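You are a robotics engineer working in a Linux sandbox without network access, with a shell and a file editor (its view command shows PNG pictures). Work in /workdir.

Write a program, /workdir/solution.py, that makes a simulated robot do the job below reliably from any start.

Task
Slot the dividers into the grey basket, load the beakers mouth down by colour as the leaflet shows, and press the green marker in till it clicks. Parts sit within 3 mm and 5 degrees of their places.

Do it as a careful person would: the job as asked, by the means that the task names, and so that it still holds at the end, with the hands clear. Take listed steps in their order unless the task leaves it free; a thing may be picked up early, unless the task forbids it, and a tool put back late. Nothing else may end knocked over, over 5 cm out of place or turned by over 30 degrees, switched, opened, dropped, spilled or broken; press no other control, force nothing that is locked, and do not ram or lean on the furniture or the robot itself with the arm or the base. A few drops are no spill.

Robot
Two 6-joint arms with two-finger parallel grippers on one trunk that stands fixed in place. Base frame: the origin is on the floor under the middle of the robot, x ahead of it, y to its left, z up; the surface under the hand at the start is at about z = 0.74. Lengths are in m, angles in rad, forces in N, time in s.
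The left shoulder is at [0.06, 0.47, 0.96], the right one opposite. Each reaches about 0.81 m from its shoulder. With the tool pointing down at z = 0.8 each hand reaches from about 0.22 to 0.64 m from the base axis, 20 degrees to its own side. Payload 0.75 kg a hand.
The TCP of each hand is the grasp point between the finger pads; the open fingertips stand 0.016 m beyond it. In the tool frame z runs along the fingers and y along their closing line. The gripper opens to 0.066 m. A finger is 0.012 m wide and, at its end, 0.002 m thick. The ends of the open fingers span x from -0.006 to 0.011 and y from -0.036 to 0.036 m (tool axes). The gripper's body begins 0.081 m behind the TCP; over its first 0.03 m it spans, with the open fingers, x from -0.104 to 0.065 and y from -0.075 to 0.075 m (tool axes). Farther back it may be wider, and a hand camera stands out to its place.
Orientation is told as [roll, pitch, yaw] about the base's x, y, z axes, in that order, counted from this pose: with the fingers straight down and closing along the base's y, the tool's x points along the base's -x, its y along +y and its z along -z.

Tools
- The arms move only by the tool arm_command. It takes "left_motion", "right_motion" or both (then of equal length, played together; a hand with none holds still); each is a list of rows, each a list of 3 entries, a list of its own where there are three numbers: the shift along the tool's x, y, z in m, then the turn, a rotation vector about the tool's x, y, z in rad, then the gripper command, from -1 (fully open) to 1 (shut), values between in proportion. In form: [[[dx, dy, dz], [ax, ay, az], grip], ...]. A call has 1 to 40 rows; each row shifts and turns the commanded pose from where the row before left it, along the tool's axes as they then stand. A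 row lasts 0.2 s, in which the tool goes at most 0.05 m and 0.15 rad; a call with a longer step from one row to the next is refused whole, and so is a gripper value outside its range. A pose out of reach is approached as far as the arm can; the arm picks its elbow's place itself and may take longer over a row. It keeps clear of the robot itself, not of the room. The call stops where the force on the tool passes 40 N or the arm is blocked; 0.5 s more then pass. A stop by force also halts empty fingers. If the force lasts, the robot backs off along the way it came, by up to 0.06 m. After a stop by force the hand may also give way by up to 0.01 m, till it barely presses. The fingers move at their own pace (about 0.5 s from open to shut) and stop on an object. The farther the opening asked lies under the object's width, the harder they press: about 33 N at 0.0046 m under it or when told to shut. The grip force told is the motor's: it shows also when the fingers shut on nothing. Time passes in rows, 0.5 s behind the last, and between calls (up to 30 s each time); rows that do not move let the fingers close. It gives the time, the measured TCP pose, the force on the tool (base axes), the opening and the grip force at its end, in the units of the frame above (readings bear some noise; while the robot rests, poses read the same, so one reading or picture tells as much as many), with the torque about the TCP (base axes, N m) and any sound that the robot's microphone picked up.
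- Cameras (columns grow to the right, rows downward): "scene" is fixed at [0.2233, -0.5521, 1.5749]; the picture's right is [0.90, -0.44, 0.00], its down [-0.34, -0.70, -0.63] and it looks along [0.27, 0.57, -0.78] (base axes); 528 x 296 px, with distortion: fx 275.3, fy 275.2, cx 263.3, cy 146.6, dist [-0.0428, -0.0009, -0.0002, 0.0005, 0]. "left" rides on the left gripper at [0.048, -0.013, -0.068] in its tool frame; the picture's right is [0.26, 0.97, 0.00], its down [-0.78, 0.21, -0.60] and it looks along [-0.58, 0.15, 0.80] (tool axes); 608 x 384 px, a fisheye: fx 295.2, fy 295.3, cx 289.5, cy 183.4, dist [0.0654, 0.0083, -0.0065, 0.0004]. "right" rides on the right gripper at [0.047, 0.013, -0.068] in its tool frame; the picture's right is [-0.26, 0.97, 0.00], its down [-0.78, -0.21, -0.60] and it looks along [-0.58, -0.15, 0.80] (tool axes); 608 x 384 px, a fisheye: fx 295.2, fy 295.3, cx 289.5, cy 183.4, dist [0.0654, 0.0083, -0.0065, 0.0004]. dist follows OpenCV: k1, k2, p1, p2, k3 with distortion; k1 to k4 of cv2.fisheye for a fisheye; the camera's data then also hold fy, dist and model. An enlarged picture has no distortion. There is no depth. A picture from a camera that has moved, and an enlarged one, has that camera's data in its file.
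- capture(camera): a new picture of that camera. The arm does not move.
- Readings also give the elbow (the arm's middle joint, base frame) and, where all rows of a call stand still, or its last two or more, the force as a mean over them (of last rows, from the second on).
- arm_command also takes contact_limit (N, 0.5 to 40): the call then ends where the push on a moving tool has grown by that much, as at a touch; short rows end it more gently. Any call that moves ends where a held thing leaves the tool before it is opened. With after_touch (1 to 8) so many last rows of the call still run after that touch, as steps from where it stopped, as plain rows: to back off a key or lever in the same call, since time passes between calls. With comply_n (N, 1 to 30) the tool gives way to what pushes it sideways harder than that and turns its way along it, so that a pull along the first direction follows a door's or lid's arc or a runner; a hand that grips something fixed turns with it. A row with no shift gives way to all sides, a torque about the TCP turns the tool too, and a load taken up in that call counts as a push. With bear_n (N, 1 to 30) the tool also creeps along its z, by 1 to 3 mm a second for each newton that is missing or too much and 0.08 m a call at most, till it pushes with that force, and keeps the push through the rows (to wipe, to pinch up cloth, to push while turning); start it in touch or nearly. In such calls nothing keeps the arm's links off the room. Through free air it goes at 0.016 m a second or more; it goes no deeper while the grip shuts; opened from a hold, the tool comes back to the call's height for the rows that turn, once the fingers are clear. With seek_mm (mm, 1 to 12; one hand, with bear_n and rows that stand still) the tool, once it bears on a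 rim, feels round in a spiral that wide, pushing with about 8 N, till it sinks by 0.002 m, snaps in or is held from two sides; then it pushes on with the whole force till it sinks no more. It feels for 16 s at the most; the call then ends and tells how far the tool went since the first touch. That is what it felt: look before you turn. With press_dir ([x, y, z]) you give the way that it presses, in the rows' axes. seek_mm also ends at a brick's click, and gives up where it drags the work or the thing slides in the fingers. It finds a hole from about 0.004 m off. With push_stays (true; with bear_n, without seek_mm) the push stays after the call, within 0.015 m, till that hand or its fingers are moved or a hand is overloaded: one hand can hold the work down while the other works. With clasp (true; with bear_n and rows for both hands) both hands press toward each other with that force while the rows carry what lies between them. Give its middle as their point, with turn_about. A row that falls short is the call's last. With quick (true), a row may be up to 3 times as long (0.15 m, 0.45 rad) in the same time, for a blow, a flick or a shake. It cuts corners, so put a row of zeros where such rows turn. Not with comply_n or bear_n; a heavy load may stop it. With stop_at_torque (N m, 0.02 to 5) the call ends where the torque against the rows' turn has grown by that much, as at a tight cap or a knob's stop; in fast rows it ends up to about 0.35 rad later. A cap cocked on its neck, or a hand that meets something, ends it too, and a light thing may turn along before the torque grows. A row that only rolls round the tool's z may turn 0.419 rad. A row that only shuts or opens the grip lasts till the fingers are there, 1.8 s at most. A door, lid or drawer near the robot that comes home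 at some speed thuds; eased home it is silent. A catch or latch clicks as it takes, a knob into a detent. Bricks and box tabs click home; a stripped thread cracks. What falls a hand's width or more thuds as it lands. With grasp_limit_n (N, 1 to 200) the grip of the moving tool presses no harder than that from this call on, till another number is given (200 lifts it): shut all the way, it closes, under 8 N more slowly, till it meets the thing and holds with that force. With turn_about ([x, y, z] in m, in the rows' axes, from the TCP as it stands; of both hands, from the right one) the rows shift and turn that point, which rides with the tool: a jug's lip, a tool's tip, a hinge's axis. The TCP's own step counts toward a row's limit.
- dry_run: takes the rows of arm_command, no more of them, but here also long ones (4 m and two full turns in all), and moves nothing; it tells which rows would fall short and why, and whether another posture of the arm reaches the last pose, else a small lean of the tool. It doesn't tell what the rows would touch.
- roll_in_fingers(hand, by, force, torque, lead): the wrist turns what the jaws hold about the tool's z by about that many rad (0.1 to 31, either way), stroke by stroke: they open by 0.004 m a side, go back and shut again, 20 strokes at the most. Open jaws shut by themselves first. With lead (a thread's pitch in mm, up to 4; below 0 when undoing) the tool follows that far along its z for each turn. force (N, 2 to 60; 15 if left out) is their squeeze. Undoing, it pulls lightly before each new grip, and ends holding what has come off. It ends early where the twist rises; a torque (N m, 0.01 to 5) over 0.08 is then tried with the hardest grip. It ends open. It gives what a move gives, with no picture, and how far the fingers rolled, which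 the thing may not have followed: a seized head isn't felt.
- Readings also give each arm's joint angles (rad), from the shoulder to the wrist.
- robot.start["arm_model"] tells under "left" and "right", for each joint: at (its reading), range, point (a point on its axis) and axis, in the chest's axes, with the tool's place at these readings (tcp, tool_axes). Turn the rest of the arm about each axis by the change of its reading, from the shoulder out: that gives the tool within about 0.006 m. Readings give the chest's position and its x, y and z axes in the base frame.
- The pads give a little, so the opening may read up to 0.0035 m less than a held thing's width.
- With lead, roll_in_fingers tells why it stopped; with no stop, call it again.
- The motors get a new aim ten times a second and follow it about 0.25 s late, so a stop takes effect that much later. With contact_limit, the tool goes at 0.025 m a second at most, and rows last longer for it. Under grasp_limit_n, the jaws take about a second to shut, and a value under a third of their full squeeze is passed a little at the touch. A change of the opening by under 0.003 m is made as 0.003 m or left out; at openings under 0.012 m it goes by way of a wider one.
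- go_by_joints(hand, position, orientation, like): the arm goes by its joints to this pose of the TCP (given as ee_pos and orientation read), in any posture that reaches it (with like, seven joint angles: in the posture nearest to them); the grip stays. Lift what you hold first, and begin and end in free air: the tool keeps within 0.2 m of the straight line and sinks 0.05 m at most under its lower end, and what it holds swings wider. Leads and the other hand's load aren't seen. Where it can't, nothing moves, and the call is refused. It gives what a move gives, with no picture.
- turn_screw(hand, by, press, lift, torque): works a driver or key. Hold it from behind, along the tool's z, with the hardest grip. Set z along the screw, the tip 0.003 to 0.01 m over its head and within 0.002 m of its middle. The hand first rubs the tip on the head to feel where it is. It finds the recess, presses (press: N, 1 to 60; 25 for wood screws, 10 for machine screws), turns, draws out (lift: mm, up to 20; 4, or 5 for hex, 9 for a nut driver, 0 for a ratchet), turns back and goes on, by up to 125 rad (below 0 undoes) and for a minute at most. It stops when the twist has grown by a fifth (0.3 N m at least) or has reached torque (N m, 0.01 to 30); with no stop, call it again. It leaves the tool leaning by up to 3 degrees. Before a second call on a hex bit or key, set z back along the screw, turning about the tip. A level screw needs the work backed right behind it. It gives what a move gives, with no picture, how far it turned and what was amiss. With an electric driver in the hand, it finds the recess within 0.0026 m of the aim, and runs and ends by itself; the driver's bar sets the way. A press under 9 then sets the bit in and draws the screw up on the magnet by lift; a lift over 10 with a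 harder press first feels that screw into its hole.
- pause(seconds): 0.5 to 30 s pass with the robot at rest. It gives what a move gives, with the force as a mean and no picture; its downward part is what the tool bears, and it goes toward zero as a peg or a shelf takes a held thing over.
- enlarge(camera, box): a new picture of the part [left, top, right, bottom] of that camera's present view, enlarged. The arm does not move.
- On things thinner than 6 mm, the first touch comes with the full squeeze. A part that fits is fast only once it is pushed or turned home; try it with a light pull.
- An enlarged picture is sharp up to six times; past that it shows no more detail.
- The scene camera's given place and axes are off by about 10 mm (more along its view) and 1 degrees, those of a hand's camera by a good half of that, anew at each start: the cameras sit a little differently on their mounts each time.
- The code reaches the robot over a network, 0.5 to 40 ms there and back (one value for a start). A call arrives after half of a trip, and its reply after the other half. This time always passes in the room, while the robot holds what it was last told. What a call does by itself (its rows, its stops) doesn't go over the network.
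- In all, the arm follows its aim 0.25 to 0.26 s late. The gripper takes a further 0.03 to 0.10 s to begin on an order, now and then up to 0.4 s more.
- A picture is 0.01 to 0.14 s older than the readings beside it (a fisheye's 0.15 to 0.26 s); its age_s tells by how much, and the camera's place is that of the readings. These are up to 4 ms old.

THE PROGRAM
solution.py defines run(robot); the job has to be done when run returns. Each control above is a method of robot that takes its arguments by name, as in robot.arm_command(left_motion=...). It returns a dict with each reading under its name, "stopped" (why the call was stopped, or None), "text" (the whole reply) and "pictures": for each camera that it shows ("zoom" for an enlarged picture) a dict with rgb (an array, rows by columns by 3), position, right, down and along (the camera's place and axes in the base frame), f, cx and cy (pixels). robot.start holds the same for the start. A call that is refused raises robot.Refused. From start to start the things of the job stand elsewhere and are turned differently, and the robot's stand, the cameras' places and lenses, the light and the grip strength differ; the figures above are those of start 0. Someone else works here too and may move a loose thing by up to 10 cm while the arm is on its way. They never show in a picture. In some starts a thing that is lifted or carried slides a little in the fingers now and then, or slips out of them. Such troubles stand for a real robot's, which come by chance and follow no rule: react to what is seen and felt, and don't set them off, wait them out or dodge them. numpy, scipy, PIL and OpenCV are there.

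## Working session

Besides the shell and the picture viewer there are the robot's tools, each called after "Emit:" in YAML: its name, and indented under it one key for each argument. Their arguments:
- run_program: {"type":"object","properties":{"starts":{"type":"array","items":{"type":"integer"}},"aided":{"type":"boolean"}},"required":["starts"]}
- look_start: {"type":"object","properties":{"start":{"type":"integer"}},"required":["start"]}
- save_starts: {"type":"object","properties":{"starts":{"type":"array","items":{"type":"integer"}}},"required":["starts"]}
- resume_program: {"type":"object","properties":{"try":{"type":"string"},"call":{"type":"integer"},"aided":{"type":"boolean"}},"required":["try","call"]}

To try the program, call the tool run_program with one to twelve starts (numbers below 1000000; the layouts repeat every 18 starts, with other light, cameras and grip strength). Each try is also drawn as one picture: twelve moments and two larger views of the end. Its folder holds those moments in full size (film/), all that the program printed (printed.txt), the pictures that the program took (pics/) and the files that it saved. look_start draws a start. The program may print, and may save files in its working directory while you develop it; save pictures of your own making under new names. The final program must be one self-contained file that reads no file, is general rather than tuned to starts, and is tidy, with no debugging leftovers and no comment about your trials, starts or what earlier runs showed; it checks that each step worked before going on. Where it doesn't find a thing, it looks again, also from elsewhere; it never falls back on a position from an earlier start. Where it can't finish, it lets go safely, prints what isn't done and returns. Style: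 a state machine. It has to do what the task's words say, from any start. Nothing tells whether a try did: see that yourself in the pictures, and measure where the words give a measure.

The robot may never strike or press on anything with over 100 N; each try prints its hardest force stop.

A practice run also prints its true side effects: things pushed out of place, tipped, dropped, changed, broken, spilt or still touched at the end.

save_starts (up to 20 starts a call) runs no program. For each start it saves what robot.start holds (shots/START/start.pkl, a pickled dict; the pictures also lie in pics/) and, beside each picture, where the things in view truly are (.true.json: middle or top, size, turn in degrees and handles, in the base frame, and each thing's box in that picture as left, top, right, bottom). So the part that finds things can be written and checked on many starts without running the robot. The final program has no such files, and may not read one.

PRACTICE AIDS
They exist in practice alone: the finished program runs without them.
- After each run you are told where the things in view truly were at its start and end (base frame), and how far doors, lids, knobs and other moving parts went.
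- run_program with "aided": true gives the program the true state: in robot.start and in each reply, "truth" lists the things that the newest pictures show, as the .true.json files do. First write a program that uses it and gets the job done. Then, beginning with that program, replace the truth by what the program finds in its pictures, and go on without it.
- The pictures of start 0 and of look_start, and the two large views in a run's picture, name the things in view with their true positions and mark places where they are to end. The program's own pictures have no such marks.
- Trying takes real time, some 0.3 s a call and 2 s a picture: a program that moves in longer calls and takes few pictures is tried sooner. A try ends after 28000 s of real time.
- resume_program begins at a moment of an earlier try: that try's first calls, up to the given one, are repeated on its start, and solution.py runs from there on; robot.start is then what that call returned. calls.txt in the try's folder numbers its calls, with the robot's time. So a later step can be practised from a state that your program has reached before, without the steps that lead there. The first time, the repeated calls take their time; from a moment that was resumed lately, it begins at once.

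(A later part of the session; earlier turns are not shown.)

```bash
cd /workdir; cat src/p6*.py
```

```text
# ----------------------------------------------------------------------------------------------
# Looking at the table
# ----------------------------------------------------------------------------------------------

SAFE_HEIGHT = 0.96
BEAKER_COLOURS = ('blue', 'yellow', 'red')

# Ways to look at a point: the camera's distance, the hand's yaw against the point's bearing, and its tilt.
VANTAGES = np.array(list(itertools.product(np.arange(0.16, 0.5, 0.02), np.arange(-12, 13) * 0.15, np.arange(-3, 11) * 0.1)))
CALIBRATION_VANTAGES = ((0.36, 0, 0), (0.30, 0.7, 0.2), (0.27, 1.5, 0), (0.32, 0, 0.45), (0.28, -1.4, 0.1), (0.26, -0.7, 0),
                        (0.32, 0.3, 0.2), (0.32, -1.0, 0.3), (0.34, 1.1, 0.3))
SCAN_SPOTS = np.array([(x, y, TABLE + 0.04) for y in (-0.29, -0.08, 0.14, 0.34, 0.54) for x in (0.37, 0.57)])


class Scene:
    """The two arms, and what their cameras have found on the table."""

    def __init__(self, robot):
        self.sounds = []
        self.arms = self.left, self.right = [Arm(robot, side, self.sounds) for side in ('left', 'right')]
        self.basket, self.basket_home, self.stand, self.things = Basket(np.eye(4)), None, None, []
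        self.front, self.trodden = None, []

    @property
    def parts(self):
        return [self.basket] + self.things + [self.stand] * (self.stand is not None)

    def named(self, name):
        return [part for part in self.things if part.name == name]

    def other(self, arm):
        return self.right if arm is self.left else self.left

    def nearer_arm(self, point):
        return self.left if point[1] > 0 else self.right

    def is_held(self, part):
        return any(arm.load is part for arm in self.arms)

    def over_basket(self, point):
        x, y, _ = apply(inverse(self.basket.T), point)
        return abs(x) < BASKET_HALF[0] and BOSS[0, 1] * (abs(x) < BOSS[1, 0]) - BASKET_HALF[1] * (abs(x) >= BOSS[1, 0]) < y < BASKET_HALF[1]

    def in_basket(self, part):
        return part in self.things and not self.is_held(part) and self.over_basket(part.place)

    def on_stand(self, part):
        return (self.stand is not None and isinstance(part, Divider) and not self.is_held(part)
                and self.stand.clearance(part.place) < 0.005)

    def occupant(self, T, other_than=None):
        """The beaker or marker that leaves no room for a beaker at the pose T, if there is one."""
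        return next((part for part in self.things if isinstance(part, Round) and part is not other_than
                     and np.linalg.norm((part.place - T[:3, 3])[:2]) < 0.03 + part.radius(0)), None)

    def inset(self, points):
        """How far points lie behind the table's front edge."""
        return apply(inverse(self.front), points)[..., 0]

    def shift_base(self, base, T):
        """Gives the basket or the stand a new pose; what it bears goes along."""
        for part in list(filter(self.in_basket if base is self.basket else self.on_stand, self.things)):
            part.T = T @ inverse(base.T) @ part.T
        base.T = T

    # -- Moving about ---------------------------------------------------------------------------

    def rise(self, arm):
        if arm.tool[2, 3] < SAFE_HEIGHT - 0.012:
            arm.hoist(arm.tool, SAFE_HEIGHT - arm.tool[2, 3], 0.016)

    def apart(self, arm, poses):
        """The room that an arm would leave to the other one at each of some poses."""
        other = self.other(arm)
        balls = arm.chain.bulk(poses)[..., None, :] - other.chain.bulk(other.tool)
        return np.linalg.norm(balls, axis=-1).min((-1, -2)) - 0.09

    def travel(self, arm, T, height=0.0):
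        """Goes to some height above the pose T, by way of the safe height unless it is nearly there."""
        goal = arm.above(T, height)
        miss = arm.miss(goal)
        if np.hypot(*miss[:2]) < 0.025 and np.linalg.norm(miss[3:]) < 0.3:
            return arm.line(goal)
        self.rise(arm)
        arm.swing(arm.above(T, max(height, SAFE_HEIGHT - T[2, 3])))
        if goal[2, 3] < SAFE_HEIGHT - 0.003:
            arm.hoist(T, height, 0.016)

    def park(self, arm):
        """Takes an arm out of the way; the other one goes first if it bars the way."""
        if np.linalg.norm(arm.miss(arm.rest)[:3]) > 0.04:
            if self.apart(arm, arm.arc(arm.rest)).min() < 0.03:
                self.travel(self.other(arm), self.other(arm).rest)
            self.travel(arm, arm.rest)

    def vantages(self, arm, target):
        """The tool's poses for all ways to look at a point, and which of them are in reach and clear of everything."""
        distance, yaw, tilt = VANTAGES.T
        x, y, _ = target - arm.chain.shoulder
        R = rot(np.outer(yaw + np.arctan2(y, x), UP)) @ rot(np.outer(tilt, [0, -1, 0])) @ TOOL_DOWN
        sight = unit(arm.mount[:3, 2] - 0.3 * arm.mount[:3, 1])
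        poses = np.tile(np.eye(4), (len(R), 1, 1))
        poses[:, :3, :3], poses[:, :3, 3] = R, target - distance[:, None] * (R @ sight) - R @ arm.mount[:3, 3]
        free = (poses[:, 2, 3] > 0.90) & (poses[:, 0, 3] < 0.6) & (self.apart(arm, poses) > 0.07)
        return poses, free & (arm.chain.slack(poses) > 0.008)

    def take_vantage(self, arm, poses, costs):
        """Goes to the best of some poses to which the way is free, and opens the fingers if they are empty."""
        if not arm.load and arm.grip > -1:
            self.rise(arm)
            arm.grip = -1.0
        for k in np.argsort(costs)[:np.isfinite(costs).sum()]:
            if self.apart(arm, arm.arc(poses[k])).min() > 0.05:
                return self.travel(arm, poses[k])
        raise Trouble(f'the {arm.side} arm has no place to look from')

    def aim(self, arm, target, distance, yaw=0.0, tilt=0.0):
        """Points the camera at a target, as nearly in the given way as can be."""
        poses, possible = self.vantages(arm, target)
        costs = (((VANTAGES - [distance, yaw, tilt]) / [0.05, 0.4, 0.2]) ** 2).sum(1)
        self.take_vantage(arm, poses, np.where(possible, costs, np.inf))

    def aim_across(self, arm, plate, slant):
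        """Points the camera at the face of an upright plate, from some angle above the level."""
        poses, possible = self.vantages(arm, plate[:3, 3])
        eyes = unit(apply(inverse(plate), (poses @ arm.mount)[:, :3, 3]))
        distance, yaw, _ = VANTAGES.T
        costs = ((eyes[:, 0] / 0.3) ** 2 + ((np.arcsin(eyes[:, 2]) - slant) / 0.15) ** 2 + ((distance - 0.28) / 0.1) ** 2
                 + 0.3 * yaw ** 2)
        self.take_vantage(arm, poses, np.where(possible, costs, np.inf))

    def look(self, arm, points=None):
        """A picture from a hand's camera with both hands masked."""
        view, other = arm.look(points), self.other(arm)
        into = inverse(view.pose) @ other.tool
        block_fingers(view, inverse(into), other.gap)
        view.block(view.outline(apply(into, np.vstack([HAND_BODY, HAND_BODY[::3] - 0.12 * UP]))))
        return view

    # -- Calibration ----------------------------------------------------------------------------

    def find_mount(self, arm):
        """Fits the camera's mount to the open fingers, against several backgrounds if need be."""
        fits = []
        arm.set_gap(OPEN_GAP)
        for yaw, height in ((0, 0.07), (0.9, 0.03), (-0.9, 0.03), (1.8, 0.09), (-1.8, 0.09)):
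            self.travel(arm, tool_pose(arm.chain.shoulder + [0.34, 0, height], yaw, 0.2))
            view = arm.look()
            view.blocked[:] = 0
            fits.append(fit_mount(view, arm.told_mount, arm.gap))
            if sum(fit.match > 0.88 for fit in fits) >= 2:
                break
        best, second = sorted(fits, key=lambda fit: -fit.match)[:2]
        say('mount', arm.side, np.array([f.match for f in fits]))
        if best.match < 0.6:
            raise Trouble(f'the {arm.side} camera does not show its fingers')
        arm.mount = arm.finger_mount = inverse(between(best.T, second.T, 0.5 * (second.match > 0.8)))

    def search_basket(self, arm):
        """Looks for the basket round its last pose; gives the view that shows it and the fit."""
        for x, y, yaw in ((0, 0, 0), (0, 0.1, 0.5), (0, -0.1, -0.5), (0.08, 0, -0.9), (-0.1, 0, 0.9)):
            self.aim(arm, self.basket.place + [x, y, 0], 0.38, yaw)
            view = self.look(arm)
            fit = self.hunt_basket(view)
            if Basket.good(fit):
                return view, fit
        raise Trouble('the basket is not to be seen')

    def hunt_basket(self, view):
        """Fits the basket, with what it holds, wherever a view shows it; it is taken to be less than half turned round."""
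        before, fits = self.basket.T, []
        for T in [before] + Basket.candidates(view):
            self.shift_base(self.basket, T if (inverse(before) @ T)[0, 0] > 0 else T @ HALF_TURN)
            T, load = inverse(view.pose) @ self.basket.T, list(filter(self.in_basket, self.things))
            fits += [self.basket.fit(view, T, load, 0.024, 0.05), self.basket.fit_by_grid(view, T)]
        fit = best_fit(fit for fit in fits if fit.count >= Basket.least_count)
        if 0.45 < fit.match < 0.75:
            self.shift_base(self.basket, view.pose @ fit.T)
            closer = self.look(view.arm, self.basket.corners(0.01))
            fit = best_fit([fit, self.basket.fit(closer, fit.T, list(filter(self.in_basket, self.things)), 0.008)])
        self.shift_base(self.basket, before)
        say('hunt basket', '%.2f %d' % (fit.match, fit.count), ['%.2f %d' % (fit.match, fit.count) for fit in fits])
        return fit

    def calibrate_arm(self, arm, calibration, count):
        """Views the basket from several postures; gives the evidence that its boss is where it is thought to be."""
        evidence, missed = [], 0
        for vantage in CALIBRATION_VANTAGES:
            self.basket.T = calibration.basket
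            self.aim(arm, self.basket.place, *vantage)
            view = self.look(arm)
            fit = self.basket.fit(view, inverse(view.pose) @ self.basket.T, [], *calibration.doubt(view))
            if fit.match < 0.78:
                fit = best_fit([fit, self.hunt_basket(view)])
            say('calibrate', arm.side, '%.2f %d surprise %.1f' % (fit.match, fit.count, calibration.surprise(view, fit)))
            if Basket.good(fit) and calibration.surprise(view, fit) < 8:
                calibration.add(view, fit)
                evidence.append(self.basket.boss_evidence(view, fit.T, []))
            else:
                missed += 1
            if len(evidence) == count:
                self.park(arm)
                return sum(evidence)
            if missed == 3:
                break
        raise Trouble(f'the {arm.side} arm could not be calibrated on the basket')

    def calibrate(self):
        """Calibrates both arms on the basket, which must stay where it is meanwhile."""
        self.basket = Basket(flat_pose(0.46, 0.08, 0))
        for arm in self.arms:
            self.park(arm)
        for arm in self.arms:
            if arm.finger_mount is arm.told_mount:
                self.find_mount(arm)
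        view, fit = self.search_basket(self.left)
        calibration = Calibration(self.arms, view.pose @ fit.T)
        calibration.add(view, fit)
        evidence = sum(self.calibrate_arm(arm, calibration, count) for arm, count in ((self.left, 6), (self.right, 6), (self.left, 1)))
        if abs(evidence) < 1:
            raise Trouble('the basket\'s boss is not to be seen')
        self.basket_home = calibration.basket if evidence > 0 else calibration.basket @ HALF_TURN
        self.basket = Basket(self.basket_home)
        self.basket.body += self.basket.boss

    def find_front(self):
        """Finds the table's front edge; failing that, the table is trusted no nearer than the basket stands."""
        lines = np.array([flat_pose(x, 0, yaw) for x in np.arange(0.1, 0.4, 0.004) for yaw in np.arange(-20, 21) * 0.01])
        lengths = np.zeros(len(lines))
        for looks, (yaw, arm) in enumerate(itertools.product((0.6, 0.0, -0.6), self.arms), 1):
            side = np.sign(arm.chain.shoulder[1])
            self.park(self.other(arm))
            self.aim(arm, np.array([0.29, 0.06 + 0.14 * side, TABLE]), 0.36, side * yaw)
            lengths += brink_lengths(self.look(arm), lines)
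            say('front', lines[lengths.argmax(), 0, 3], yaw_of(lines[lengths.argmax()]), lengths.max())
            if looks > 1 and lengths.max() > 0.4:
                self.front = lines[lengths.argmax()]
                return
        self.front = flat_pose(self.basket.corners()[:, 0].min(), 0, 0)

    # -- Keeping track --------------------------------------------------------------------------

    def sight_basket(self, view, trust=1.0):
        """Fits the basket near its pose, and then takes the basket's word for the view's pose.

        The basket's pose takes up the share trust of a small difference; a large one needs a full view.
        """
        start = inverse(view.pose) @ self.basket.T
        fit = self.basket.fit(view, start, self.parts, 0.003, 0.004)
        say('  basket', view.arm.side, '%.2f %d' % (fit.match, fit.count), pose_vector(inverse(start) @ fit.T) * 1e3)
        if fit.count and fit.match < 0.72:
            closer = self.look(view.arm, self.basket.corners())
            near, far = (self.basket.fit(closer, start, self.parts, doubt, 0.004) for doubt in (0.003, 0.02))
            fit = far if far.match > near.match + 0.12 else near
            say('  basket', view.arm.side, '%.2f %d' % (fit.match, fit.count), pose_vector(inverse(start) @ fit.T) * 1e3, 'closer')
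        T = levelled(view.pose @ fit.T)
        moved = np.linalg.norm(apply(T, self.basket.rim) - apply(self.basket.T, self.basket.rim), axis=1).max() > 0.005
        if fit.count * (fit.match - 0.5) < 12 or (moved and not Basket.good(fit)):
            return False
        self.shift_base(self.basket, T if moved else between(self.basket.T, T, trust))
        view.pose, view.height_doubt = self.basket.T @ inverse(fit.T), 0.0007
        return True

    def find_basket(self, arm):
        """Finds the basket again with a free hand, wherever it has got to."""
        self.park(self.other(arm))
        self.aim(arm, self.basket.place, 0.32)
        view = self.look(arm)
        if not self.sight_basket(view):
            view, fit = self.search_basket(arm)
            T = levelled(view.pose @ fit.T)
            self.basket_home = T @ inverse(self.basket.T) @ self.basket_home
            self.shift_base(self.basket, T)
            self.sight_basket(view)
        return view

    def stand_has_moved(self, view):
        """Whether a view misses the stand's outline where it should show enough of it."""
        fit = self.stand.locate(view, self.parts, 0.004)[1]
        say('  stand %.2f %d' % (fit.match, fit.count), pose_vector(inverse(self.stand.T) @ view.pose @ fit.T) * 1e3)
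        return fit.match < 0.45 and len(self.stand.visible(view, fit.T, self.parts)) >= 12

    def sight(self, view, part, reach=0.006):
        """Fits a part that rests near its pose, and tells whether it is there."""
        before = part.T
        if part.toppled:
            fit = part.refine(view, inverse(view.pose) @ before, self.parts, [0.002] * 3 + [0.02, 0.02, 0.005], reach)
            part.T = view.pose @ fit.T
        else:
            T, fit = part.locate(view, self.parts, reach, *part.play, view.height_doubt)
            part.T = flat_pose(*apply(T, part.pinch)[:2], yaw_of(T), before[2, 3])
        there = part.good(fit) and part.coloured(view, self.parts)[1] > 0.6
        say('  sight', part.name, '%.2f %d' % (fit.match, fit.count), np.array(part.coloured(view, self.parts)), pose_vector(inverse(before) @ part.T) * 1e3, there)
        note('part', part.name, before, part.T, view.pose)
        if not there:
            part.T = before
        return there

    def sight_load(self, view, arm, free):
        """Fits the part in a hand, and corrects the hold by those of its shifts and turns that the view is trusted with."""
        part = arm.load
        T, fit = part.locate_held(view, self.parts, 0.0006)
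        seen = arm.camera @ fit.T if view.arm is arm else T
        change = pose_vector(about(-part.pinch, inverse(part.T) @ seen))
        say('  held', view.arm.side, '%.2f %d' % (fit.match, fit.count), change * 1e3)
        note('part', part.name, part.T, T, view.pose)
        if part.good(fit):
            arm.bear(part, part.T @ about(part.pinch, small_pose(change * free)))
        return part.good(fit)

    def review(self, view):
        """Forgets the beakers and the marker where a view shows that they are gone, and takes in those that are new."""
        for part in list(self.things):
            if isinstance(part, Round) and not self.is_held(part) and not part.fixed and view.overlooks(part.place):
                seen, share = part.coloured(view, self.parts)
                if seen > 0.6 and share < 0.6 and not self.sight(view, part, 0.012):
                    say('gone', part.name, part.place * 1e3)
                    self.things.remove(part)
        found = [Beaker(colour, T) for colour in BEAKER_COLOURS for T in Beaker(colour, np.eye(4)).candidates(view, TABLE, 4)]
        if not self.named('green marker'):
            marker = Marker(self.basket.T @ shift(SOCKET + MARKER_STROKE * UP))
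            if self.sight_in_socket(view, marker) is not None:
                self.things.append(marker)
            else:
                found += map(Marker, marker.candidates(view, TABLE + BLOCK_HEIGHT, 2))
        for part in sorted(found, key=lambda part: np.linalg.norm(part.place - view.pose[:3, 3])):
            known = self.named(part.name)
            if not view.overlooks(part.place) or any(other.clearance(part.place + part.middle) < 0.01 for other in known):
                continue
            if self.over_basket(part.place):
                part.T = shift(FLOOR * UP) @ part.T
            if self.sight(view, part, 0.012):
                self.take_in(part)

    def take_in(self, part):
        """Notes a part that has been found; what was thought to be in its place is not."""
        say('found', part.name, part.place * 1e3)
        self.trodden.append(part.place)
        self.things = [other for other in self.things if self.is_held(other) or self.in_basket(other)
                       or other.clearance(apply(part.T, part.middle)) > 0.008] + [part]

    def examine(self, beaker, arm):
        """Measures a beaker from above, from several places if need be, and forgets it if it is not there."""
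        for arm, yaw in ((arm, 0), (self.other(arm), 0), (arm, 0.8)):
            self.park(self.other(arm))
            self.aim(arm, apply(beaker.T, beaker.middle), 0.26, yaw, -0.2)
            view = self.look(arm)
            if self.in_basket(beaker) and not self.sight_basket(view, 0.5):
                view = self.find_basket(arm)
                continue
            self.review(view)
            if beaker not in self.things or self.sight(view, beaker):
                return view
        self.things.remove(beaker)
        return view

    def sight_in_socket(self, view, marker):
        """How far the marker's middle is from its seat, in the basket's axes, or None if a view does not show it there."""
        seat = inverse(view.pose) @ self.basket.T @ shift(SOCKET)
        fits = [marker.refine(view, seat @ shift(height * UP), self.parts, [0.0006, 0.0006, 0.004, 0.04, 0.04, 0.02], 0.003)
                for height in (0, MARKER_STROKE)]
        fit = best_fit(fits)
        offset = apply(inverse(seat) @ fit.T, marker.middle) - marker.middle
        say('  socket %.2f %d' % (fit.match, fit.count), offset * 1e3)
        note('part', marker.name, view.pose @ fit.T, view.pose @ fit.T, view.pose)
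        return offset if marker.good(fit) and np.hypot(*offset[:2]) < 0.004 else None

    def forget_stand(self):
        self.things, self.stand = [part for part in self.things if not self.on_stand(part)], None

    def read_stand(self, arm, near):
        """Looks at the stand from above, and at which divider is in which of its clips."""
        self.park(self.other(arm))
        for yaw in (0, 0.8, -0.8):
            self.aim(arm, near, 0.36, yaw, -0.2)
            view = self.look(arm)
            stand, match = Stand.find(view)
            say('read stand %.2f' % match, stand and [part.colour for part in stand.stock(view)])
            if match > 0.84:
                self.forget_stand()
                self.stand, stock = stand, stand.stock(view)
                self.things += [part for part in stock if part.colour == 'black'
                                or part.good(part.locate(view, stock, 0.002, *part.play)[1])]
            if not stand or not self.lacks_dividers():
                return
            near = stand.place

    def lacks_dividers(self):
        return any('divider' in name for name in self.lacking())

    def lacking(self):
        """The names of the parts of which too few are known."""
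        names = [seat.name for seat in SEATS]
        return [name for name in dict.fromkeys(names) if len(self.named(name)) < names.count(name)]

    def study_stray(self, view, colour):
        """If a view shows a stray patch of a colour, looks at it from three sides and takes in the beaker that fits it."""
        beaker, sights = Beaker(colour, np.eye(4)), []
        patch = beaker.stray_patch(view, self.parts)
        if patch is None:
            return
        near = view.ground(patch.mean(0), TABLE + RIM / 2)
        arm = self.nearer_arm(near)
        self.park(self.other(arm))
        for yaw in (1.1, 0, -1.1):
            self.aim(arm, near, 0.28, yaw)
            view = self.look(arm)
            patch = beaker.stray_patch(view, self.parts)
            if patch is not None and np.linalg.norm(view.ground(patch.mean(0), near[2]) - near) < 0.08:
                sights.append((view, patch))
        if len(sights) < 2:
            return
        beaker.T, match = beaker.locate_fallen(sights, self.parts)
        say('stray', colour, '%.2f lean %.2f' % (match, lean_of(beaker.T)), apply(beaker.T, beaker.middle) * 1e3)
        for view, _ in sights: note('part', beaker.name, beaker.T, beaker.T, view.pose, view.q)
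        if not beaker.toppled:
            beaker.T = levelled(beaker.T, TABLE + FLOOR * self.over_basket(beaker.place))
        if match > 0.6 and (beaker.toppled or self.sight(sights[1][0], beaker)):
            self.take_in(beaker)

    def scan(self, near, yaw):
        """Looks over the table, beginning near a point, until all parts are found. Later scans also heed fallen beakers."""
        spots, stand_read, again = list(SCAN_SPOTS), False, bool(self.trodden)
        if again:
            spots.append(near)
        while spots and self.lacking():
            near = spots.pop(np.argmin([np.linalg.norm(spot - near) for spot in spots]))
            arm = self.nearer_arm(near)
            self.park(self.other(arm))
            self.aim(arm, near, 0.36, yaw)
            view = self.look(arm)
            for colour in BEAKER_COLOURS:
                if again and colour + ' beaker' in self.lacking():
                    self.study_stray(view, colour)
            self.review(view)
            if self.lacks_dividers() and not stand_read:
                stand, match = Stand.find(view)
                say('stand %.2f' % match)
                if match > 0.6:
                    self.read_stand(self.left, stand.place)
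                    stand_read = self.stand is not None
```

```bash
cd /workdir/dev; cat v.py | head -40; S=1 python3 v.py 023_start55 1605.1 1609.3 1543.5 1533.4
```

```text
# v.py run t1 t2 ... : pictures at these times with the fits made in them
from lib import *
log=load(sys.argv[1]); V=[e for e in log if e[0]=='view']; F=fits_of(log); ims=[]
for a in sys.argv[2:]:
    t=float(a); e=min(V,key=lambda e:abs(e[4]['clock']-t)); v=view_of(e); im=bright(v.rgb,0.65).copy()
    for f in F:
        if f[0] is e:
            p=make(f[1],f[3]); v2=v; T=inverse(f[4] if len(f)>4 else v.pose)@p.T
            for u in v.project(apply(T,p.visible(v,T,[]).point)): im[int(u[1]+.5):int(u[1]+2.5),int(u[0]+.5):int(u[0]+2.5)]=(255,0,255) if 'red' not in p.name else (0,255,255)
    cv2.putText(im,'%s %.1f'%(e[1],e[4]['clock']),(4,16),0,0.55,(0,255,0),2); ims.append(im)
mont(ims,3 if len(ims)!=4 else 2,scale=float(os.environ.get('S',0.9)))
```

```bash
cd /workdir; cat src/p3*.py
```

```text
# ----------------------------------------------------------------------------------------------
# The parts
# ----------------------------------------------------------------------------------------------

def boxes_hide(boxes, points, eye):
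    """Which points have one of the boxes between them and the eye."""
    hidden = np.zeros(len(points), bool)
    way = eye - points + 1e-12
    for low, high in boxes:
        a, b = (low + 3e-4 - points) / way, (high - 3e-4 - points) / way
        near, far = np.minimum(a, b).max(1), np.maximum(a, b).min(1)
        hidden |= (near < far) & (far > 0) & (near < 1)
    return hidden


def box_distance(box, points):
    return np.max(np.maximum(box[0] - points, points - box[1]), -1)


class Part:
    """A thing on the table: its pose T in the base frame, its looks and the room that it takes."""

    faint, enough, spacing, colour = 0.025, 0.2, 0, None
    unfinished = fixed = toppled = False
    settings = 0
    least_match, least_count, overreach = 0.6, 60, 0.003

    def __init__(self, name, T):
        self.name, self.T = name, T

    place = property(lambda self: self.T[:3, 3])

    @classmethod
    def good(cls, fit):
        return fit.match > cls.least_match and fit.count >= cls.least_count

    def corners(self, margin=0.0):
        """Corners of a box round the part, in the base frame."""
        boxes = np.array(self.boxes)
        return apply(self.T, box_corners([boxes[:, 0].min(0) - margin, boxes[:, 1].max(0) + margin]))

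    def image(self, view):
        return view.grey

    def hides(self, points, eye):
        return boxes_hide(self.boxes, points, eye)

    def clearance(self, points):
        """How far points of the base frame stay from the part."""
        local = apply(inverse(self.T), points)
        return np.min([box_distance(box, local) for box in self.boxes], 0)

    def visible(self, view, T, others, edges=None):
        """The edges that a view shows if the part's pose in the camera's frame is T."""
        eye = inverse(T)[:3, 3]
        edges = self.edges(eye) if edges is None else edges
        edges = edges[((unit(eye - edges.point) * edges.face).sum(1) > 0.08) | ~edges.face.any(1)]
        edges = edges[view.usable(view.project(apply(T, edges.point)))]
        if self.spacing:
            placed = edges.moved(T)
            length = np.linalg.norm(view.project(placed.point + self.spacing * placed.along) - view.project(placed.point), axis=1)
            edges = edges[(edges.point @ [711.3, 1013.7, 1309.1]) % 1 < length / 2.5]
        for other in others:
            if other is not self:
                into = inverse(other.T) @ view.pose
                edges = edges[~self.lost_to(other, edges.moved(into @ T), into[:3, 3])]
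        return edges

    def lost_to(self, other, edges, eye):
        """Which edges, given in another part's frame, that part hides, or lies behind in the same colour."""
        lost = other.hides(edges.point, eye)
        if self.colour and other.colour == self.colour:
            lost |= other.hides(edges.point, edges.point + 3 * (edges.point - eye))
        return lost

    def probe(self, view, others, points):
        """The pixels of those of some points on the part that a view shows."""
        points = apply(self.T, points)
        for other in others:
            if other is not self:
                points = points[~other.hides(apply(inverse(other.T), points), (inverse(other.T) @ view.pose)[:3, 3])]
        uv = view.pixels_of(points)
        return uv[view.usable(uv)]

    def scale(self, view, T):
        """Pixels a metre at the part."""
        return view.focal[0] / np.linalg.norm(apply(T, self.middle))

    def refine(self, view, T, others, sigma, doubt=0.002):
        """Fits the part near the pose T in the camera's frame."""
        least = max(1.2, view.focal[0] / 500)
        spans = np.geomspace(np.clip(doubt * self.scale(view, T), 2 * least, 25), least, 5)
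        return fit_edges(view, lambda T: self.visible(view, T, others), T, sigma, spans, self.image(view),
                         self.faint, self.enough)

    def search(self, view, T, others, moves, step, count=1):
        """The best of the poses T @ move, which lie about a step apart."""
        edges = self.visible(view, T, others)
        if len(edges) < 8:
            return [T]
        blur = np.clip(0.6 * step * self.scale(view, T), 1, 8)
        scores = search_edges(view, edges[::1 + len(edges) // 400], T, moves, blur, self.image(view), self.enough)
        return [T @ move for move in best_apart(moves, scores, count, 4 * step)]

    def locate(self, view, others, reach, swing=0.0, lean=0.004, lift=0.0007):
        """Fits the part as it stands, within some reach and turn of its pose. Gives its pose and the fit."""
        T, step = inverse(view.pose) @ self.T, max(0.0012, reach / 10)
        moves = level_moves(reach, step, swing, step / 0.1)
        fits = [self.refine(view, start, others, [0.003, 0.003, lift, lean, 0.004, 0.02], 1.5 * step)
                for start in [T] + self.search(view, T, others, moves, step, 2)]
        fit = max(fits, key=lambda fit: fit.match + 0.02 * (fit is fits[0]))
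        return view.pose @ fit.T, fit

    def locate_held(self, view, others, across):
        """Fits the part as it may have slid and turned between the pads; across is the doubt along their closing line."""
        T, ticks, to_pinch = inverse(view.pose) @ self.T, np.arange(-7, 8), np.eye(6)
        to_pinch[:3, 3:] = np.cross(np.eye(3), self.pinch).T
        prior = to_pinch.T @ sureness(0.005, across, 0.005, 0.008, 0.08, 0.003) @ to_pinch
        fits = [self.refine(view, T, others, prior, 0.0025)]
        for step, tip_step in ((0.0018, self.tip_step), (0.003, 2.5 * self.tip_step)):
            moves = np.array([shift(step * x, 0, step * z) @ about(self.pinch, pose(rot([0, tip_step * tip, 0])))
                              for x, z, tip in itertools.product(ticks, ticks, ticks)])
            fits += [self.refine(view, start, others, prior, 1.4 * step) for start in self.search(view, T, others, moves, step, 2)]
            fit = max(fits, key=lambda fit: fit.match + 0.03 * (fit is fits[0]))
            if fit.match > self.least_match + 0.1:
                break
        return view.pose @ fit.T, fit

    def share(self, view, T, others, edges=None):
        """How many edges a view could show of the part at the pose T, and the share that it does show."""
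        edges = self.visible(view, T, others, edges)
        if not len(edges):
            return 0, 0.0
        uv, normal, signed = edge_frames(view, edges, T)
        near = max(1, view.focal[0] / 400)
        offset, strength = find_steps(self.image(view), uv, normal, signed, 2 * near, self.enough)
        return len(edges), np.mean((np.abs(offset) < near) & (strength > 1.5 * self.faint))


class Basket(Part):
    """The body's edges leave out the boss, so that they fit from both ends."""

    middle, width, opening, squeeze = RIM / 2 * UP, WALL, 0.024, 200
    least_match, least_count = 0.66, 100
    rim = box_corners([[*-BASKET_HALF, RIM], [*BASKET_HALF, RIM]])[::2]

    def __init__(self, T):
        super().__init__('basket', T)
        self.body, self.boss, self.boxes = Edges(), Edges(), [BOSS]
        for i, j in itertools.product(range(-6, 7), repeat=2):
            self.body.rectangle([*(GRID_PITCH * [i, j]), FLOOR], [GRID_HOLE[0] / 2, 0, 0], [0, GRID_HOLE[1] / 2, 0],
                                1, UP, 1, 0.2)
        for axis, sign in itertools.product((0, 1), (-1, 1)):
            self._add_wall(axis, sign * np.eye(3)[axis], np.eye(3)[1 - axis])
        self.boss.arc(SOCKET_RADIUS, 0, np.arange(16) * np.pi / 8, 1)
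        self.boss = self.boss.moved(shift(SOCKET))
        (x, y0, _), (_, y1, _) = BOSS
        for a, b in (((x, y0 + 0.003), (x, y1 - 0.003)), ((-x, y0 + 0.003), (-x, y1 - 0.003)),
                     ((x + 0.003, y0), (-x - 0.003, y0))):
            self.boss.line([*a, RIM], [*b, RIM], 0.003)

    def _add_wall(self, axis, out, along):
        outer, half, pitch = BASKET_HALF[axis], BASKET_HALF[1 - axis], CELL_PITCH[1 - axis]
        inner, top = outer - WALL, RIM * UP
        for a, b in ((-half, -0.016), (0.016, half)) if axis else ((-half, half),):
            self.body.line(out * outer + along * a + top, out * outer + along * b + top, 0.005)
        self.body.line(out * inner - along * (half - WALL) + top, out * inner + along * (half - WALL) + top, 0.005)
        for cell, k in itertools.product((-1, 1) if axis else (-1, 0, 1), (-1, 0, 1)):
            for depth, face in ((inner, -out), (outer, out)):
                self.body.rectangle(out * depth + along * (cell * pitch + k * 0.014) + 0.0273 * UP,
                                    along * 0.004, 0.0133 * UP, 0.009, face, weight=0.6)
        for groove, k in itertools.product((-0.5, 0.5), (-0.0077, -0.0027, 0.0027, 0.0077)):
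            foot = out * (inner - 0.005) + along * (groove * pitch + k)
            self.body.line(foot + 0.01 * UP, foot + 0.045 * UP, 0.009, -out, weight=0.6)
        corners = np.array([out * inner - along * half, out * outer + along * half + top])
        self.boxes.append(np.array([corners.min(0), corners.max(0)]))

    def edges(self, eye):
        return self.body[~self.hides(self.body.point, eye)]

    def fit(self, view, T, others, doubt=0.003, tilt=0.01):
        """Fits the basket near the pose T in the camera's frame, which may be off by doubt and tilt."""
        def shape(T):
            edges = self.visible(view, T, others)
            return edges[view.colours.vivid[tuple(np.int32(view.project(apply(T, edges.point)) + 0.5).T[::-1])] < 0.5]

        def outline(T):
            edges = shape(T)
            return edges[edges.weight >= 1]

        edges = outline(T) if doubt > 0.012 else shape(T)
        if len(edges) < 30:
            return Fit(T)
        scale, step = self.scale(view, T), max(0.0015, doubt / 8)
        moves = level_moves(doubt, step, min(4 * doubt, 0.1), step / 0.11)
        scores = search_edges(view, edges[::1 + len(edges) // 400], T, moves, max(1.0, 0.6 * step * scale))
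        sigma = [doubt + 0.002] * 3 + [tilt, tilt, tilt + 2 * doubt]
        fits = []
        for move in best_apart(moves, scores, 1 if doubt < 0.005 else 3, 0.006):
            start = T @ move
            if tilt > 0.02:
                start = fit_edges(view, outline, start, sigma, np.array([7, 5, 3, 2]) * 0.001 * scale, enough=0.4).T
            fits.append(fit_edges(view, shape, start, sigma, (max(2.5, 0.0025 * scale), 2.5, 1.5, 1.2)))
        best = best_fit(fits)
        if doubt > 0.007 and best.match > 0.4:
            for step in ((1, 0), (-1, 0), (0, 1), (0, -1)):
                fits.append(fit_edges(view, shape, best.T @ shift(*(GRID_PITCH * step), 0), sigma, (2.5, 1.5, 1.2)))
        return best_fit(fits)

    def fit_by_grid(self, view, T):
        """Fits the empty basket from a very rough pose: locks on to the floor's grid outwards from one spot, and
        then finds by the walls which of its holes is which.
        """
        on_floor = np.abs(self.body.point[:, 2] - FLOOR) < 0.001
        edges = self.visible(view, T, [], self.body[on_floor & ~self.hides(self.body.point, inverse(T)[:3, 3])])
        if len(edges) < 100:
            return Fit(T)
        spot = edges.point.mean(0)
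        radii = np.linalg.norm(edges.point - spot, axis=1)
        moves = np.array([about(spot, move) for move in level_moves(0.0075, 0.0015, 0.25, 0.05)])
        T = T @ moves[search_edges(view, edges[radii < 0.035], T, moves, 1.0).argmax()]
        for radius in (0.035, 0.05, 0.07, 0.1):
            T = fit_edges(view, lambda T: edges[radii < radius], T, [0.01] * 3 + [0.05] * 3, (2.5, 2)).T
        moves = np.array([shift(*(GRID_PITCH * step), 0) for step in itertools.product(range(-4, 5), repeat=2)])
        walls = self.visible(view, T, [])
        scores = search_edges(view, walls[walls.point[:, 2] > FLOOR + 0.001], T, moves, 1.5)
        fits = [fit_edges(view, lambda T: self.visible(view, T, []), T @ move, [0.005] * 3 + [0.03] * 3, (3, 2.5, 1.5, 1.2))
                for move in best_apart(moves, scores, 3, 0.001)]
        return best_fit(fits)

    def boss_evidence(self, view, T, others):
        """Above zero if the boss is at the end where the pose T has it, below zero if at the other."""
        seen = [self.share(view, T @ way, others, self.boss) for way in (np.eye(4), HALF_TURN)]
        here, there = ((share - 0.45) * count / len(self.boss) for count, share in seen)
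        return here - there

    @staticmethod
    def candidates(view):
        """Rough poses of patches that have the basket's size and colour."""
        colours = view.colours
        like = np.clip(np.minimum((-colours.level - 0.12) / 0.15, colours.cold / 0.06), 0, 1)
        like = np.where(colours.vivid > 0.5, 0.5, like * (colours.level > -1.5))
        plan = Plan(view, TABLE + RIM / 2, (0.15, -0.40), (0.85, 0.55))

        def square(x, y):
            size = np.maximum(np.abs(x), np.abs(y))
            return (size < 0.115) - 1.5 * ((size > 0.125) & (size < 0.15))

        spots = plan.match(plan.of(np.float32(like - 0.4)), square, 0.21, np.arange(18) * np.pi / 36, 2, 0.06, 0.1)
        return [flat_pose(x, y, yaw + quarter) for x, y, yaw in spots for quarter in (0, np.pi / 2)]


class Stand(Part):
    """The wooden board whose clips hold the dividers along its x."""

    middle, faint, enough = np.zeros(3), 0.012, 0.05

    def __init__(self, T):
        super().__init__('stand', T)
        self.boxes = [np.array([[*-STAND_HALF, 0], [*STAND_HALF, STAND_FLOOR]])]

    def image(self, view):
        return np.maximum(view.colours.excess['yellow'], 0)

    def edges(self, eye):
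        edges = Edges()
        edges.rectangle([0, 0, 0], [STAND_HALF[0], 0, 0], [0, STAND_HALF[1], 0], 0.004, (0, 0, 0), -1)
        edges.rows[:, 2] = STAND_FLOOR * (((eye - edges.point) * edges.bright).sum(1) > 0)
        return edges

    def lost_to(self, other, edges, eye):
        """The outline is also lost where the board shows as a mere sliver."""
        return other.hides(edges.point, eye) | other.hides(edges.point + 0.006 * edges.bright, eye)

    def stock(self, view):
        """The dividers that the clips seem to hold, going by their colour."""
        slots, found = [self.T @ shift(0, k * STAND_PITCH, STAND_FLOOR) for k in (-1.5, -0.5, 0.5, 1.5)], []
        for T in sorted(slots, key=lambda T: np.linalg.norm(T[:3, 3] - view.pose[:3, 3])):
            for divider in (Divider(colour, T) for colour in DIVIDER_LENGTH):
                seen, share = divider.coloured(view, found)
                if seen > 0.3 and share > 0.75:
                    found.append(divider)
        return found

    @classmethod
    def find(cls, view):
        """The stand that fits a view best together with its dividers, and the share of its edges that match."""
        best, highest = (None, 0.0), 12
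        for rough, quarter in itertools.product(cls.candidates(view), (0, np.pi / 2)):
            stand = cls(rough @ turn(quarter))
            for start in stand.search(view, inverse(view.pose) @ stand.T, [], level_moves(0.03, 0.003, 0.09, 0.03), 0.003, 3):
                stand = cls(levelled(view.pose @ start))
                stand.T = levelled(stand.locate(view, [], 0.002)[0])
                stand.T = levelled(stand.locate(view, stand.stock(view), 0.008, 0.02)[0])
                stock = stand.stock(view)
                T, fit = stand.locate(view, stock, 0.002)
                merit = fit.match * np.sqrt(fit.count) * (2 + sum(divider.colour == 'black' for divider in stock))
                if merit > highest:
                    best, highest = (cls(levelled(T)), fit.match), merit
        return best

    @staticmethod
    def candidates(view):
        """Rough poses of patches that have the board's size and colour."""
        yellow = view.colours.strength['yellow']
        plan = Plan(view, TABLE + STAND_FLOOR, (0.15, -0.10), (0.95, 0.85))

        def board(x, y):
            beyond = np.maximum(np.abs(x) - STAND_HALF[0], np.abs(y) - STAND_HALF[1])
            return (beyond < 0) - 2.0 * ((beyond > 0.003) & (beyond < 0.025))

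        wood = plan.of(np.float32((yellow > 0.2) & (yellow < 0.7))) + 0.2 * ~plan.seen
        return [flat_pose(*found) for found in plan.match(wood, board, 0.17, np.arange(45) * np.pi / 45, 2, 0.05, 0.15)]


class Divider(Part):
    """A plate with nine windows and two slots, which open upwards in a black one and downwards in a white one."""

    middle, spacing = DIVIDER_HEIGHT / 2 * UP, 0.0015
    pinch, width, opening, squeeze, tip_step = 0.035 * UP, DIVIDER_THICKNESS, 0.026, 200, 0.02
    turns, tilts = np.array([0, np.pi]), np.arange(-8, 15) * 0.05
    least_match, play = 0.42, (0.012, 0.04)

    def __init__(self, colour, T):
        super().__init__(colour + ' divider', T)
        self.colour, self.half = colour, DIVIDER_LENGTH[colour] / 2
        pitch, height, thick = DIVIDER_PITCH[colour], DIVIDER_HEIGHT, DIVIDER_THICKNESS / 2
        self.boxes = [np.array([[-self.half, -thick, 0], [self.half, thick, height]])]
        self.feet = np.array([[-self.half, 0, 0], [self.half, 0, 0]])
        self.windows = np.array([cell * pitch + k * 0.016 for cell in (-1, 0, 1) for k in (-1, 0, 1)])
        self.sides = Edges()
        for x in self.windows:
            self.sides.rectangle([x, 0, 0.022], [0.0045, 0, 0], 0.01 * UP, self.spacing, (0, 0, 0), -1, 0.6)
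        slotted, plain, out = (height, 0, UP) if colour == 'black' else (0, height, -UP)
        self.sides.line([0.003 - self.half, 0, plain], [self.half - 0.003, 0, plain], self.spacing, bright=-out)
        self.sides.line([0.006 - pitch / 2, 0, slotted], [pitch / 2 - 0.006, 0, slotted], self.spacing, bright=out)
        for sign in (-1, 1):
            way = np.array([sign, 0, 0])
            self.sides.line(way * (pitch / 2 + 0.006) + slotted * UP, way * (self.half - 0.003) + slotted * UP, self.spacing,
                            bright=out)
            self.sides.line(way * self.half + 0.003 * UP, way * self.half + (height - 0.003) * UP, self.spacing, bright=way)
            for wall in (-1, 1):
                foot = way * (pitch / 2 + wall * 0.0027) + slotted * UP
                self.sides.line(foot - 0.006 * out, foot - 0.021 * out, self.spacing, bright=-wall * way, weight=0.6)

    def image(self, view):
        return view.grey if self.colour == 'black' else np.ascontiguousarray(view.log_rgb[..., 2])

    def coloured(self, view, others):
        """How much of the plate's upper band a view could show, and the share of that which has its colour."""
        band = np.linspace([0.004 - self.half, 0, 0.040], [self.half - 0.004, 0, 0.040], 100)
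        uv = self.probe(view, others, band)
        level, yellow = lookup(view.colours.level, uv), lookup(view.colours.strength['yellow'], uv)
        right = level < -0.75 if self.colour == 'black' else (level > -0.6) & (yellow < 0.22)
        return len(uv) / len(band), right.mean() if len(uv) else 0.0

    def edges(self, eye):
        """Outlines, which lie on the far face where a rim looks at the eye, and the creases before those."""
        sides = self.sides
        near = np.array([0, np.sign(eye[1]) * DIVIDER_THICKNESS / 2, 0])
        sight = eye - sides.point
        facing = (sight * sides.bright).sum(1)
        depth = DIVIDER_THICKNESS * np.abs(sight) / (abs(eye[1]) + 1e-6)
        outer = (np.abs(sides.point[:, 0]) > self.half - 1e-4) | (np.abs(sides.point[:, 2] - 0.022) > 0.0219)
        through = outer | ((depth[:, 0] < 0.0045) & (depth[:, 2] < 0.008))
        wide = np.abs(facing) / np.linalg.norm(sight, axis=1) ** 2 > 2
        outline, crease = Edges(), Edges()
        outline.add(sides.point + np.where(facing > 0, -1, 1)[:, None] * near, sides.along,
                    sides.bright * (through & (self.colour == 'black'))[:, None], sides.weight)
        crease.add(sides.point + near, sides.along, weight=sides.weight / 2)
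        return outline[through | (facing <= 0)] + crease[(facing > 0) & wide]


class Round(Part):
    """A solid of revolution, told from its background by its colour.

    Of its profile, pairs of radius and height, every second piece is a plain cone.
    """

    faint, enough, tip_step, creases_within = 0.013, 0.1, 0.04, 0.0
    turns, tilts = np.arange(32) * np.pi / 16, np.arange(19) * 0.05
    least_match, least_count, play = 0.65, 30, (0.0, 0.004)

    def __init__(self, name, colour, T, profile):
        super().__init__(name, T)
        self.colour, self.profile = colour, np.array(profile)
        self.height = self.profile[-1, 1]
        self.middle = self.height / 2 * UP
        self.boxes = [np.array([[-1, -1, 0], [1, 1, 0]]) * self.radius(0) + np.outer([0, self.height], UP)]
        self.width = 2 * self.radius(self.pinch[2])

    def radius(self, z):
        return np.interp(z, self.profile[:, 1], self.profile[:, 0])

    def image(self, view):
        return np.maximum(view.colours.excess[self.colour], -0.02)

    def edges(self, eye):
        """The outline, where a piece of the surface that faces the eye meets one that does not; from near, also creases."""
        bearing, spread = np.arctan2(eye[1], eye[0]), np.hypot(eye[0], eye[1]) + 1e-9
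        corners = np.vstack([[0, 0], self.profile, [0, self.height]])
        normals = unit(np.diff(corners, axis=0))[:, ::-1] * [1, -1]
        bias = (normals * ([0, eye[2]] - corners[:-1])).sum(1)
        angles = (np.arange(96) + 0.5) * np.pi / 48
        facing = (np.outer(normals[:, 0] * spread, np.cos(angles)) + bias[:, None]) / np.linalg.norm(eye)
        edges = Edges()
        for k, (radius, z) in enumerate(self.profile):
            edges.arc(radius, z, bearing + angles[facing[k] * facing[k + 1] < 0], -1)
            if np.linalg.norm(eye) < self.creases_within:
                edges.arc(radius, z, bearing + angles[facing[k:k + 2].min(0) > 0.15], 0, 0.3)
        for k in range(1, len(self.profile), 2):
            cosine = -bias[k] / (normals[k, 0] * spread)
            for out in heading(bearing + np.arccos(cosine) * np.array([1, -1])) if abs(cosine) < 1 else ():
                edges.line(*(radius * out + z * UP for radius, z in corners[k:k + 2]), corners[1, 0] / 12, bright=-out)
        return edges

    def coloured(self, view, others):
        """How much of the part's top (or middle, if it lies) a view could show, and the share of that which has its colour."""
        ring = self.radius(self.height) * heading(np.arange(12) * np.pi / 6)
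        top = np.vstack([0.3 * ring, 0.7 * ring]) + (self.middle if self.toppled else self.height * UP)
        uv = self.probe(view, others, top)
        return len(uv) / len(top), lookup(np.float32(view.colours.mask(self.colour)), uv).mean() if len(uv) else 0.0

    def hides(self, points, eye):
        way = eye - points
        nearest = -(points[:, :2] * way[:, :2]).sum(1) / ((way[:, :2] ** 2).sum(1) + 1e-12)
        ends = (np.array([[0], [self.height]]) - points[:, 2]) / (way[:, 2] + 1e-12)
        first, last = np.maximum(ends.min(0), 0), np.minimum(ends.max(0), 1)
        closest = points + way * np.clip(nearest, first, last)[:, None]
        return (first < last) & (np.hypot(*closest.T[:2]) < self.radius(closest[:, 2]) + 0.002)

    def clearance(self, points):
        x, y, z = np.moveaxis(apply(inverse(self.T), points), -1, 0)
        return np.maximum(np.hypot(x, y) - self.radius(z), np.maximum(z - self.height, -z))

    def candidates(self, view, floor, count):
        """Rough poses at which the part could stand on a floor, going by colour alone."""
        own = np.float32(view.colours.mask(self.colour))
        covered = np.maximum(own, 0.8 * np.float32(view.colours.vivid > 0.6))
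        score = 1.0
        for z, image in ((self.height, own), (self.height / 2, covered), (0, covered)):
            plan = Plan(view, floor + z, step=self.radius(self.height) / 7)
            size = 2 * round(0.9 * self.radius(z) / plan.step) + 1
            disc = np.float32(cv2.getStructuringElement(cv2.MORPH_ELLIPSE, (size, size)))
            unseen = np.float32(~plan.seen) * (0.5 if z == self.height else 0.7)
            score = score * cv2.filter2D(plan.of(image) + unseen, -1, disc / disc.sum())
        score *= cv2.blur(plan.of(own), (4 * size,) * 2) < 0.55 * cv2.blur(np.float32(plan.seen), (4 * size,) * 2)
        return [flat_pose(x, y, 0, floor) for x, y in plan.peaks(score, count, 1.2 * self.radius(self.height), 0.45)]


class Beaker(Round):
    """A beaker stands mouth down, unless it has fallen."""

    pinch, squeeze, feet, overreach = 0.072 * UP, 20, np.zeros((1, 3)), 0.012
    rings = np.vstack([radius * heading(np.arange(12) * np.pi / 6) + z * UP for radius, z in BEAKER_PROFILE[:4]])
    on_its_side = shift(0.0262 * UP) @ pose(rot([0, -1.622, 0])) @ shift(-0.044 * UP)

    def __init__(self, colour, T):
        super().__init__(colour + ' beaker', colour, T, BEAKER_PROFILE)

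    toppled = property(lambda self: lean_of(self.T) > 0.12)
    opening = property(lambda self: OPEN_GAP if self.toppled else 0.062)

    def stray_patch(self, view, others):
        """The pixels of the largest patch of the beaker's colour that none of the others accounts for, or None."""
        mask = np.uint8(view.colours.mask(self.colour) & (view.blocked == 0))
        for other in others:
            if other.name == self.name:
                mask[cv2.dilate(view.outline(apply(inverse(view.pose) @ other.T, self.rings)), np.ones((7, 7))) > 0] = 0
        count, labels = cv2.connectedComponents(cv2.morphologyEx(mask, cv2.MORPH_OPEN, np.ones((5, 5))))
        best, largest = None, self.width ** 2 / 3
        for label in range(1, count):
            uv = np.argwhere(labels == label)[:, ::-1]
            spot = view.ground(uv.mean(0), TABLE + RIM / 2)
            area = len(uv) * (np.linalg.norm(spot - view.pose[:3, 3]) / view.focal[0]) ** 2
            if view.overlooks(spot) and area > largest:
                best, largest = uv, area
        return best

    def misfits(self, view, patch, poses, others):
        """At each of some poses, the share of a patch that the beaker misses plus that of the beaker which lacks colour."""
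        into, eye = np.linalg.inv(poses), view.pose[:3, 3]
        behind = apply_each(into, apply(view.pose, view.rays(patch[::1 + len(patch) // 80])))
        covered = self.hides(behind.reshape(-1, 3), np.repeat(apply_each(into, [eye])[:, 0], behind.shape[1], 0))
        points = apply_each(poses, self.rings * [0.93, 0.93, 0.96] + 0.002 * UP).reshape(-1, 3)
        uv = view.pixels_of(points)
        bare = view.usable(uv) & (lookup(np.float32(view.colours.mask(self.colour)), uv) < 0.5)
        for other in others:
            bare[bare] = ~other.hides(apply(inverse(other.T), points[bare]), apply(inverse(other.T), eye))
        return (~covered).reshape(len(poses), -1).mean(1) + bare.reshape(len(poses), -1).mean(1)

    def locate_fallen(self, sights, others):
        """Fits the beaker, however it lies, to patches in several views. Gives its pose and the share of edges matched."""
        rays = [unit(view.rays(patch).mean(0)) @ view.pose[:3, :3].T for view, patch in sights]
        across = np.eye(3) - np.einsum('ki,kj->kij', rays, rays)
        centre = np.linalg.solve(across.sum(0), sum(A @ view.pose[:3, 3] for A, (view, _) in zip(across, sights)))
        near = [other for other in others if other.clearance(centre) < 0.15]
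        random, poses = np.random.default_rng(0), shift(centre - self.middle)[None]
        for way, angle in ((0.008, 2), (0.007, 0.3), (0.004, 0.15), (0.002, 0.08), (0.001, 0.04)):
            steps = random.normal(size=(1500, 6)) * [way, way, way, angle, angle, 0]
            poses = np.resize(poses, (len(steps), 4, 4)) @ about(self.middle, small_pose(steps))
            poses = poses[np.argsort(sum(self.misfits(view, patch, poses, near) for view, patch in sights))[:40]]
        say('  misfit', [self.misfits(view, patch, poses[:1], near)[0] for view, patch in sights])
        results = []
        for T in poses[0], poses[0] @ about(self.middle, pose(rot([np.pi, 0, 0]))):
            fits = []
            for doubt, (view, _) in itertools.product((0.005, 0.002), sights):
                prior = sureness(0.008, 0.008, 0.008, 0.15, 0.15, 0.01) + sum(fit.information for fit in fits[-2:]) / 9
                fits.append(self.refine(view, inverse(view.pose) @ T, others, prior, doubt))
                T = view.pose @ fits[-1].T
            results.append((T, np.mean([fit.match for fit in fits[-len(sights):]])))
        say('  fallen', [(round(match, 2), round(lean_of(T), 2)) for T, match in results])
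        return max(results, key=lambda result: result[1])


class Marker(Round):
    pinch, opening, squeeze, tilts = 0.0105 * UP, 0.028, 200, np.arange(-13, 16) * 0.05
    feet, unfinished, creases_within, least_match = np.array([-PIN_LENGTH * UP]), True, 0.15, 0.6

    def __init__(self, T):
        super().__init__('green marker', 'green', T, CAP_PROFILE)
```

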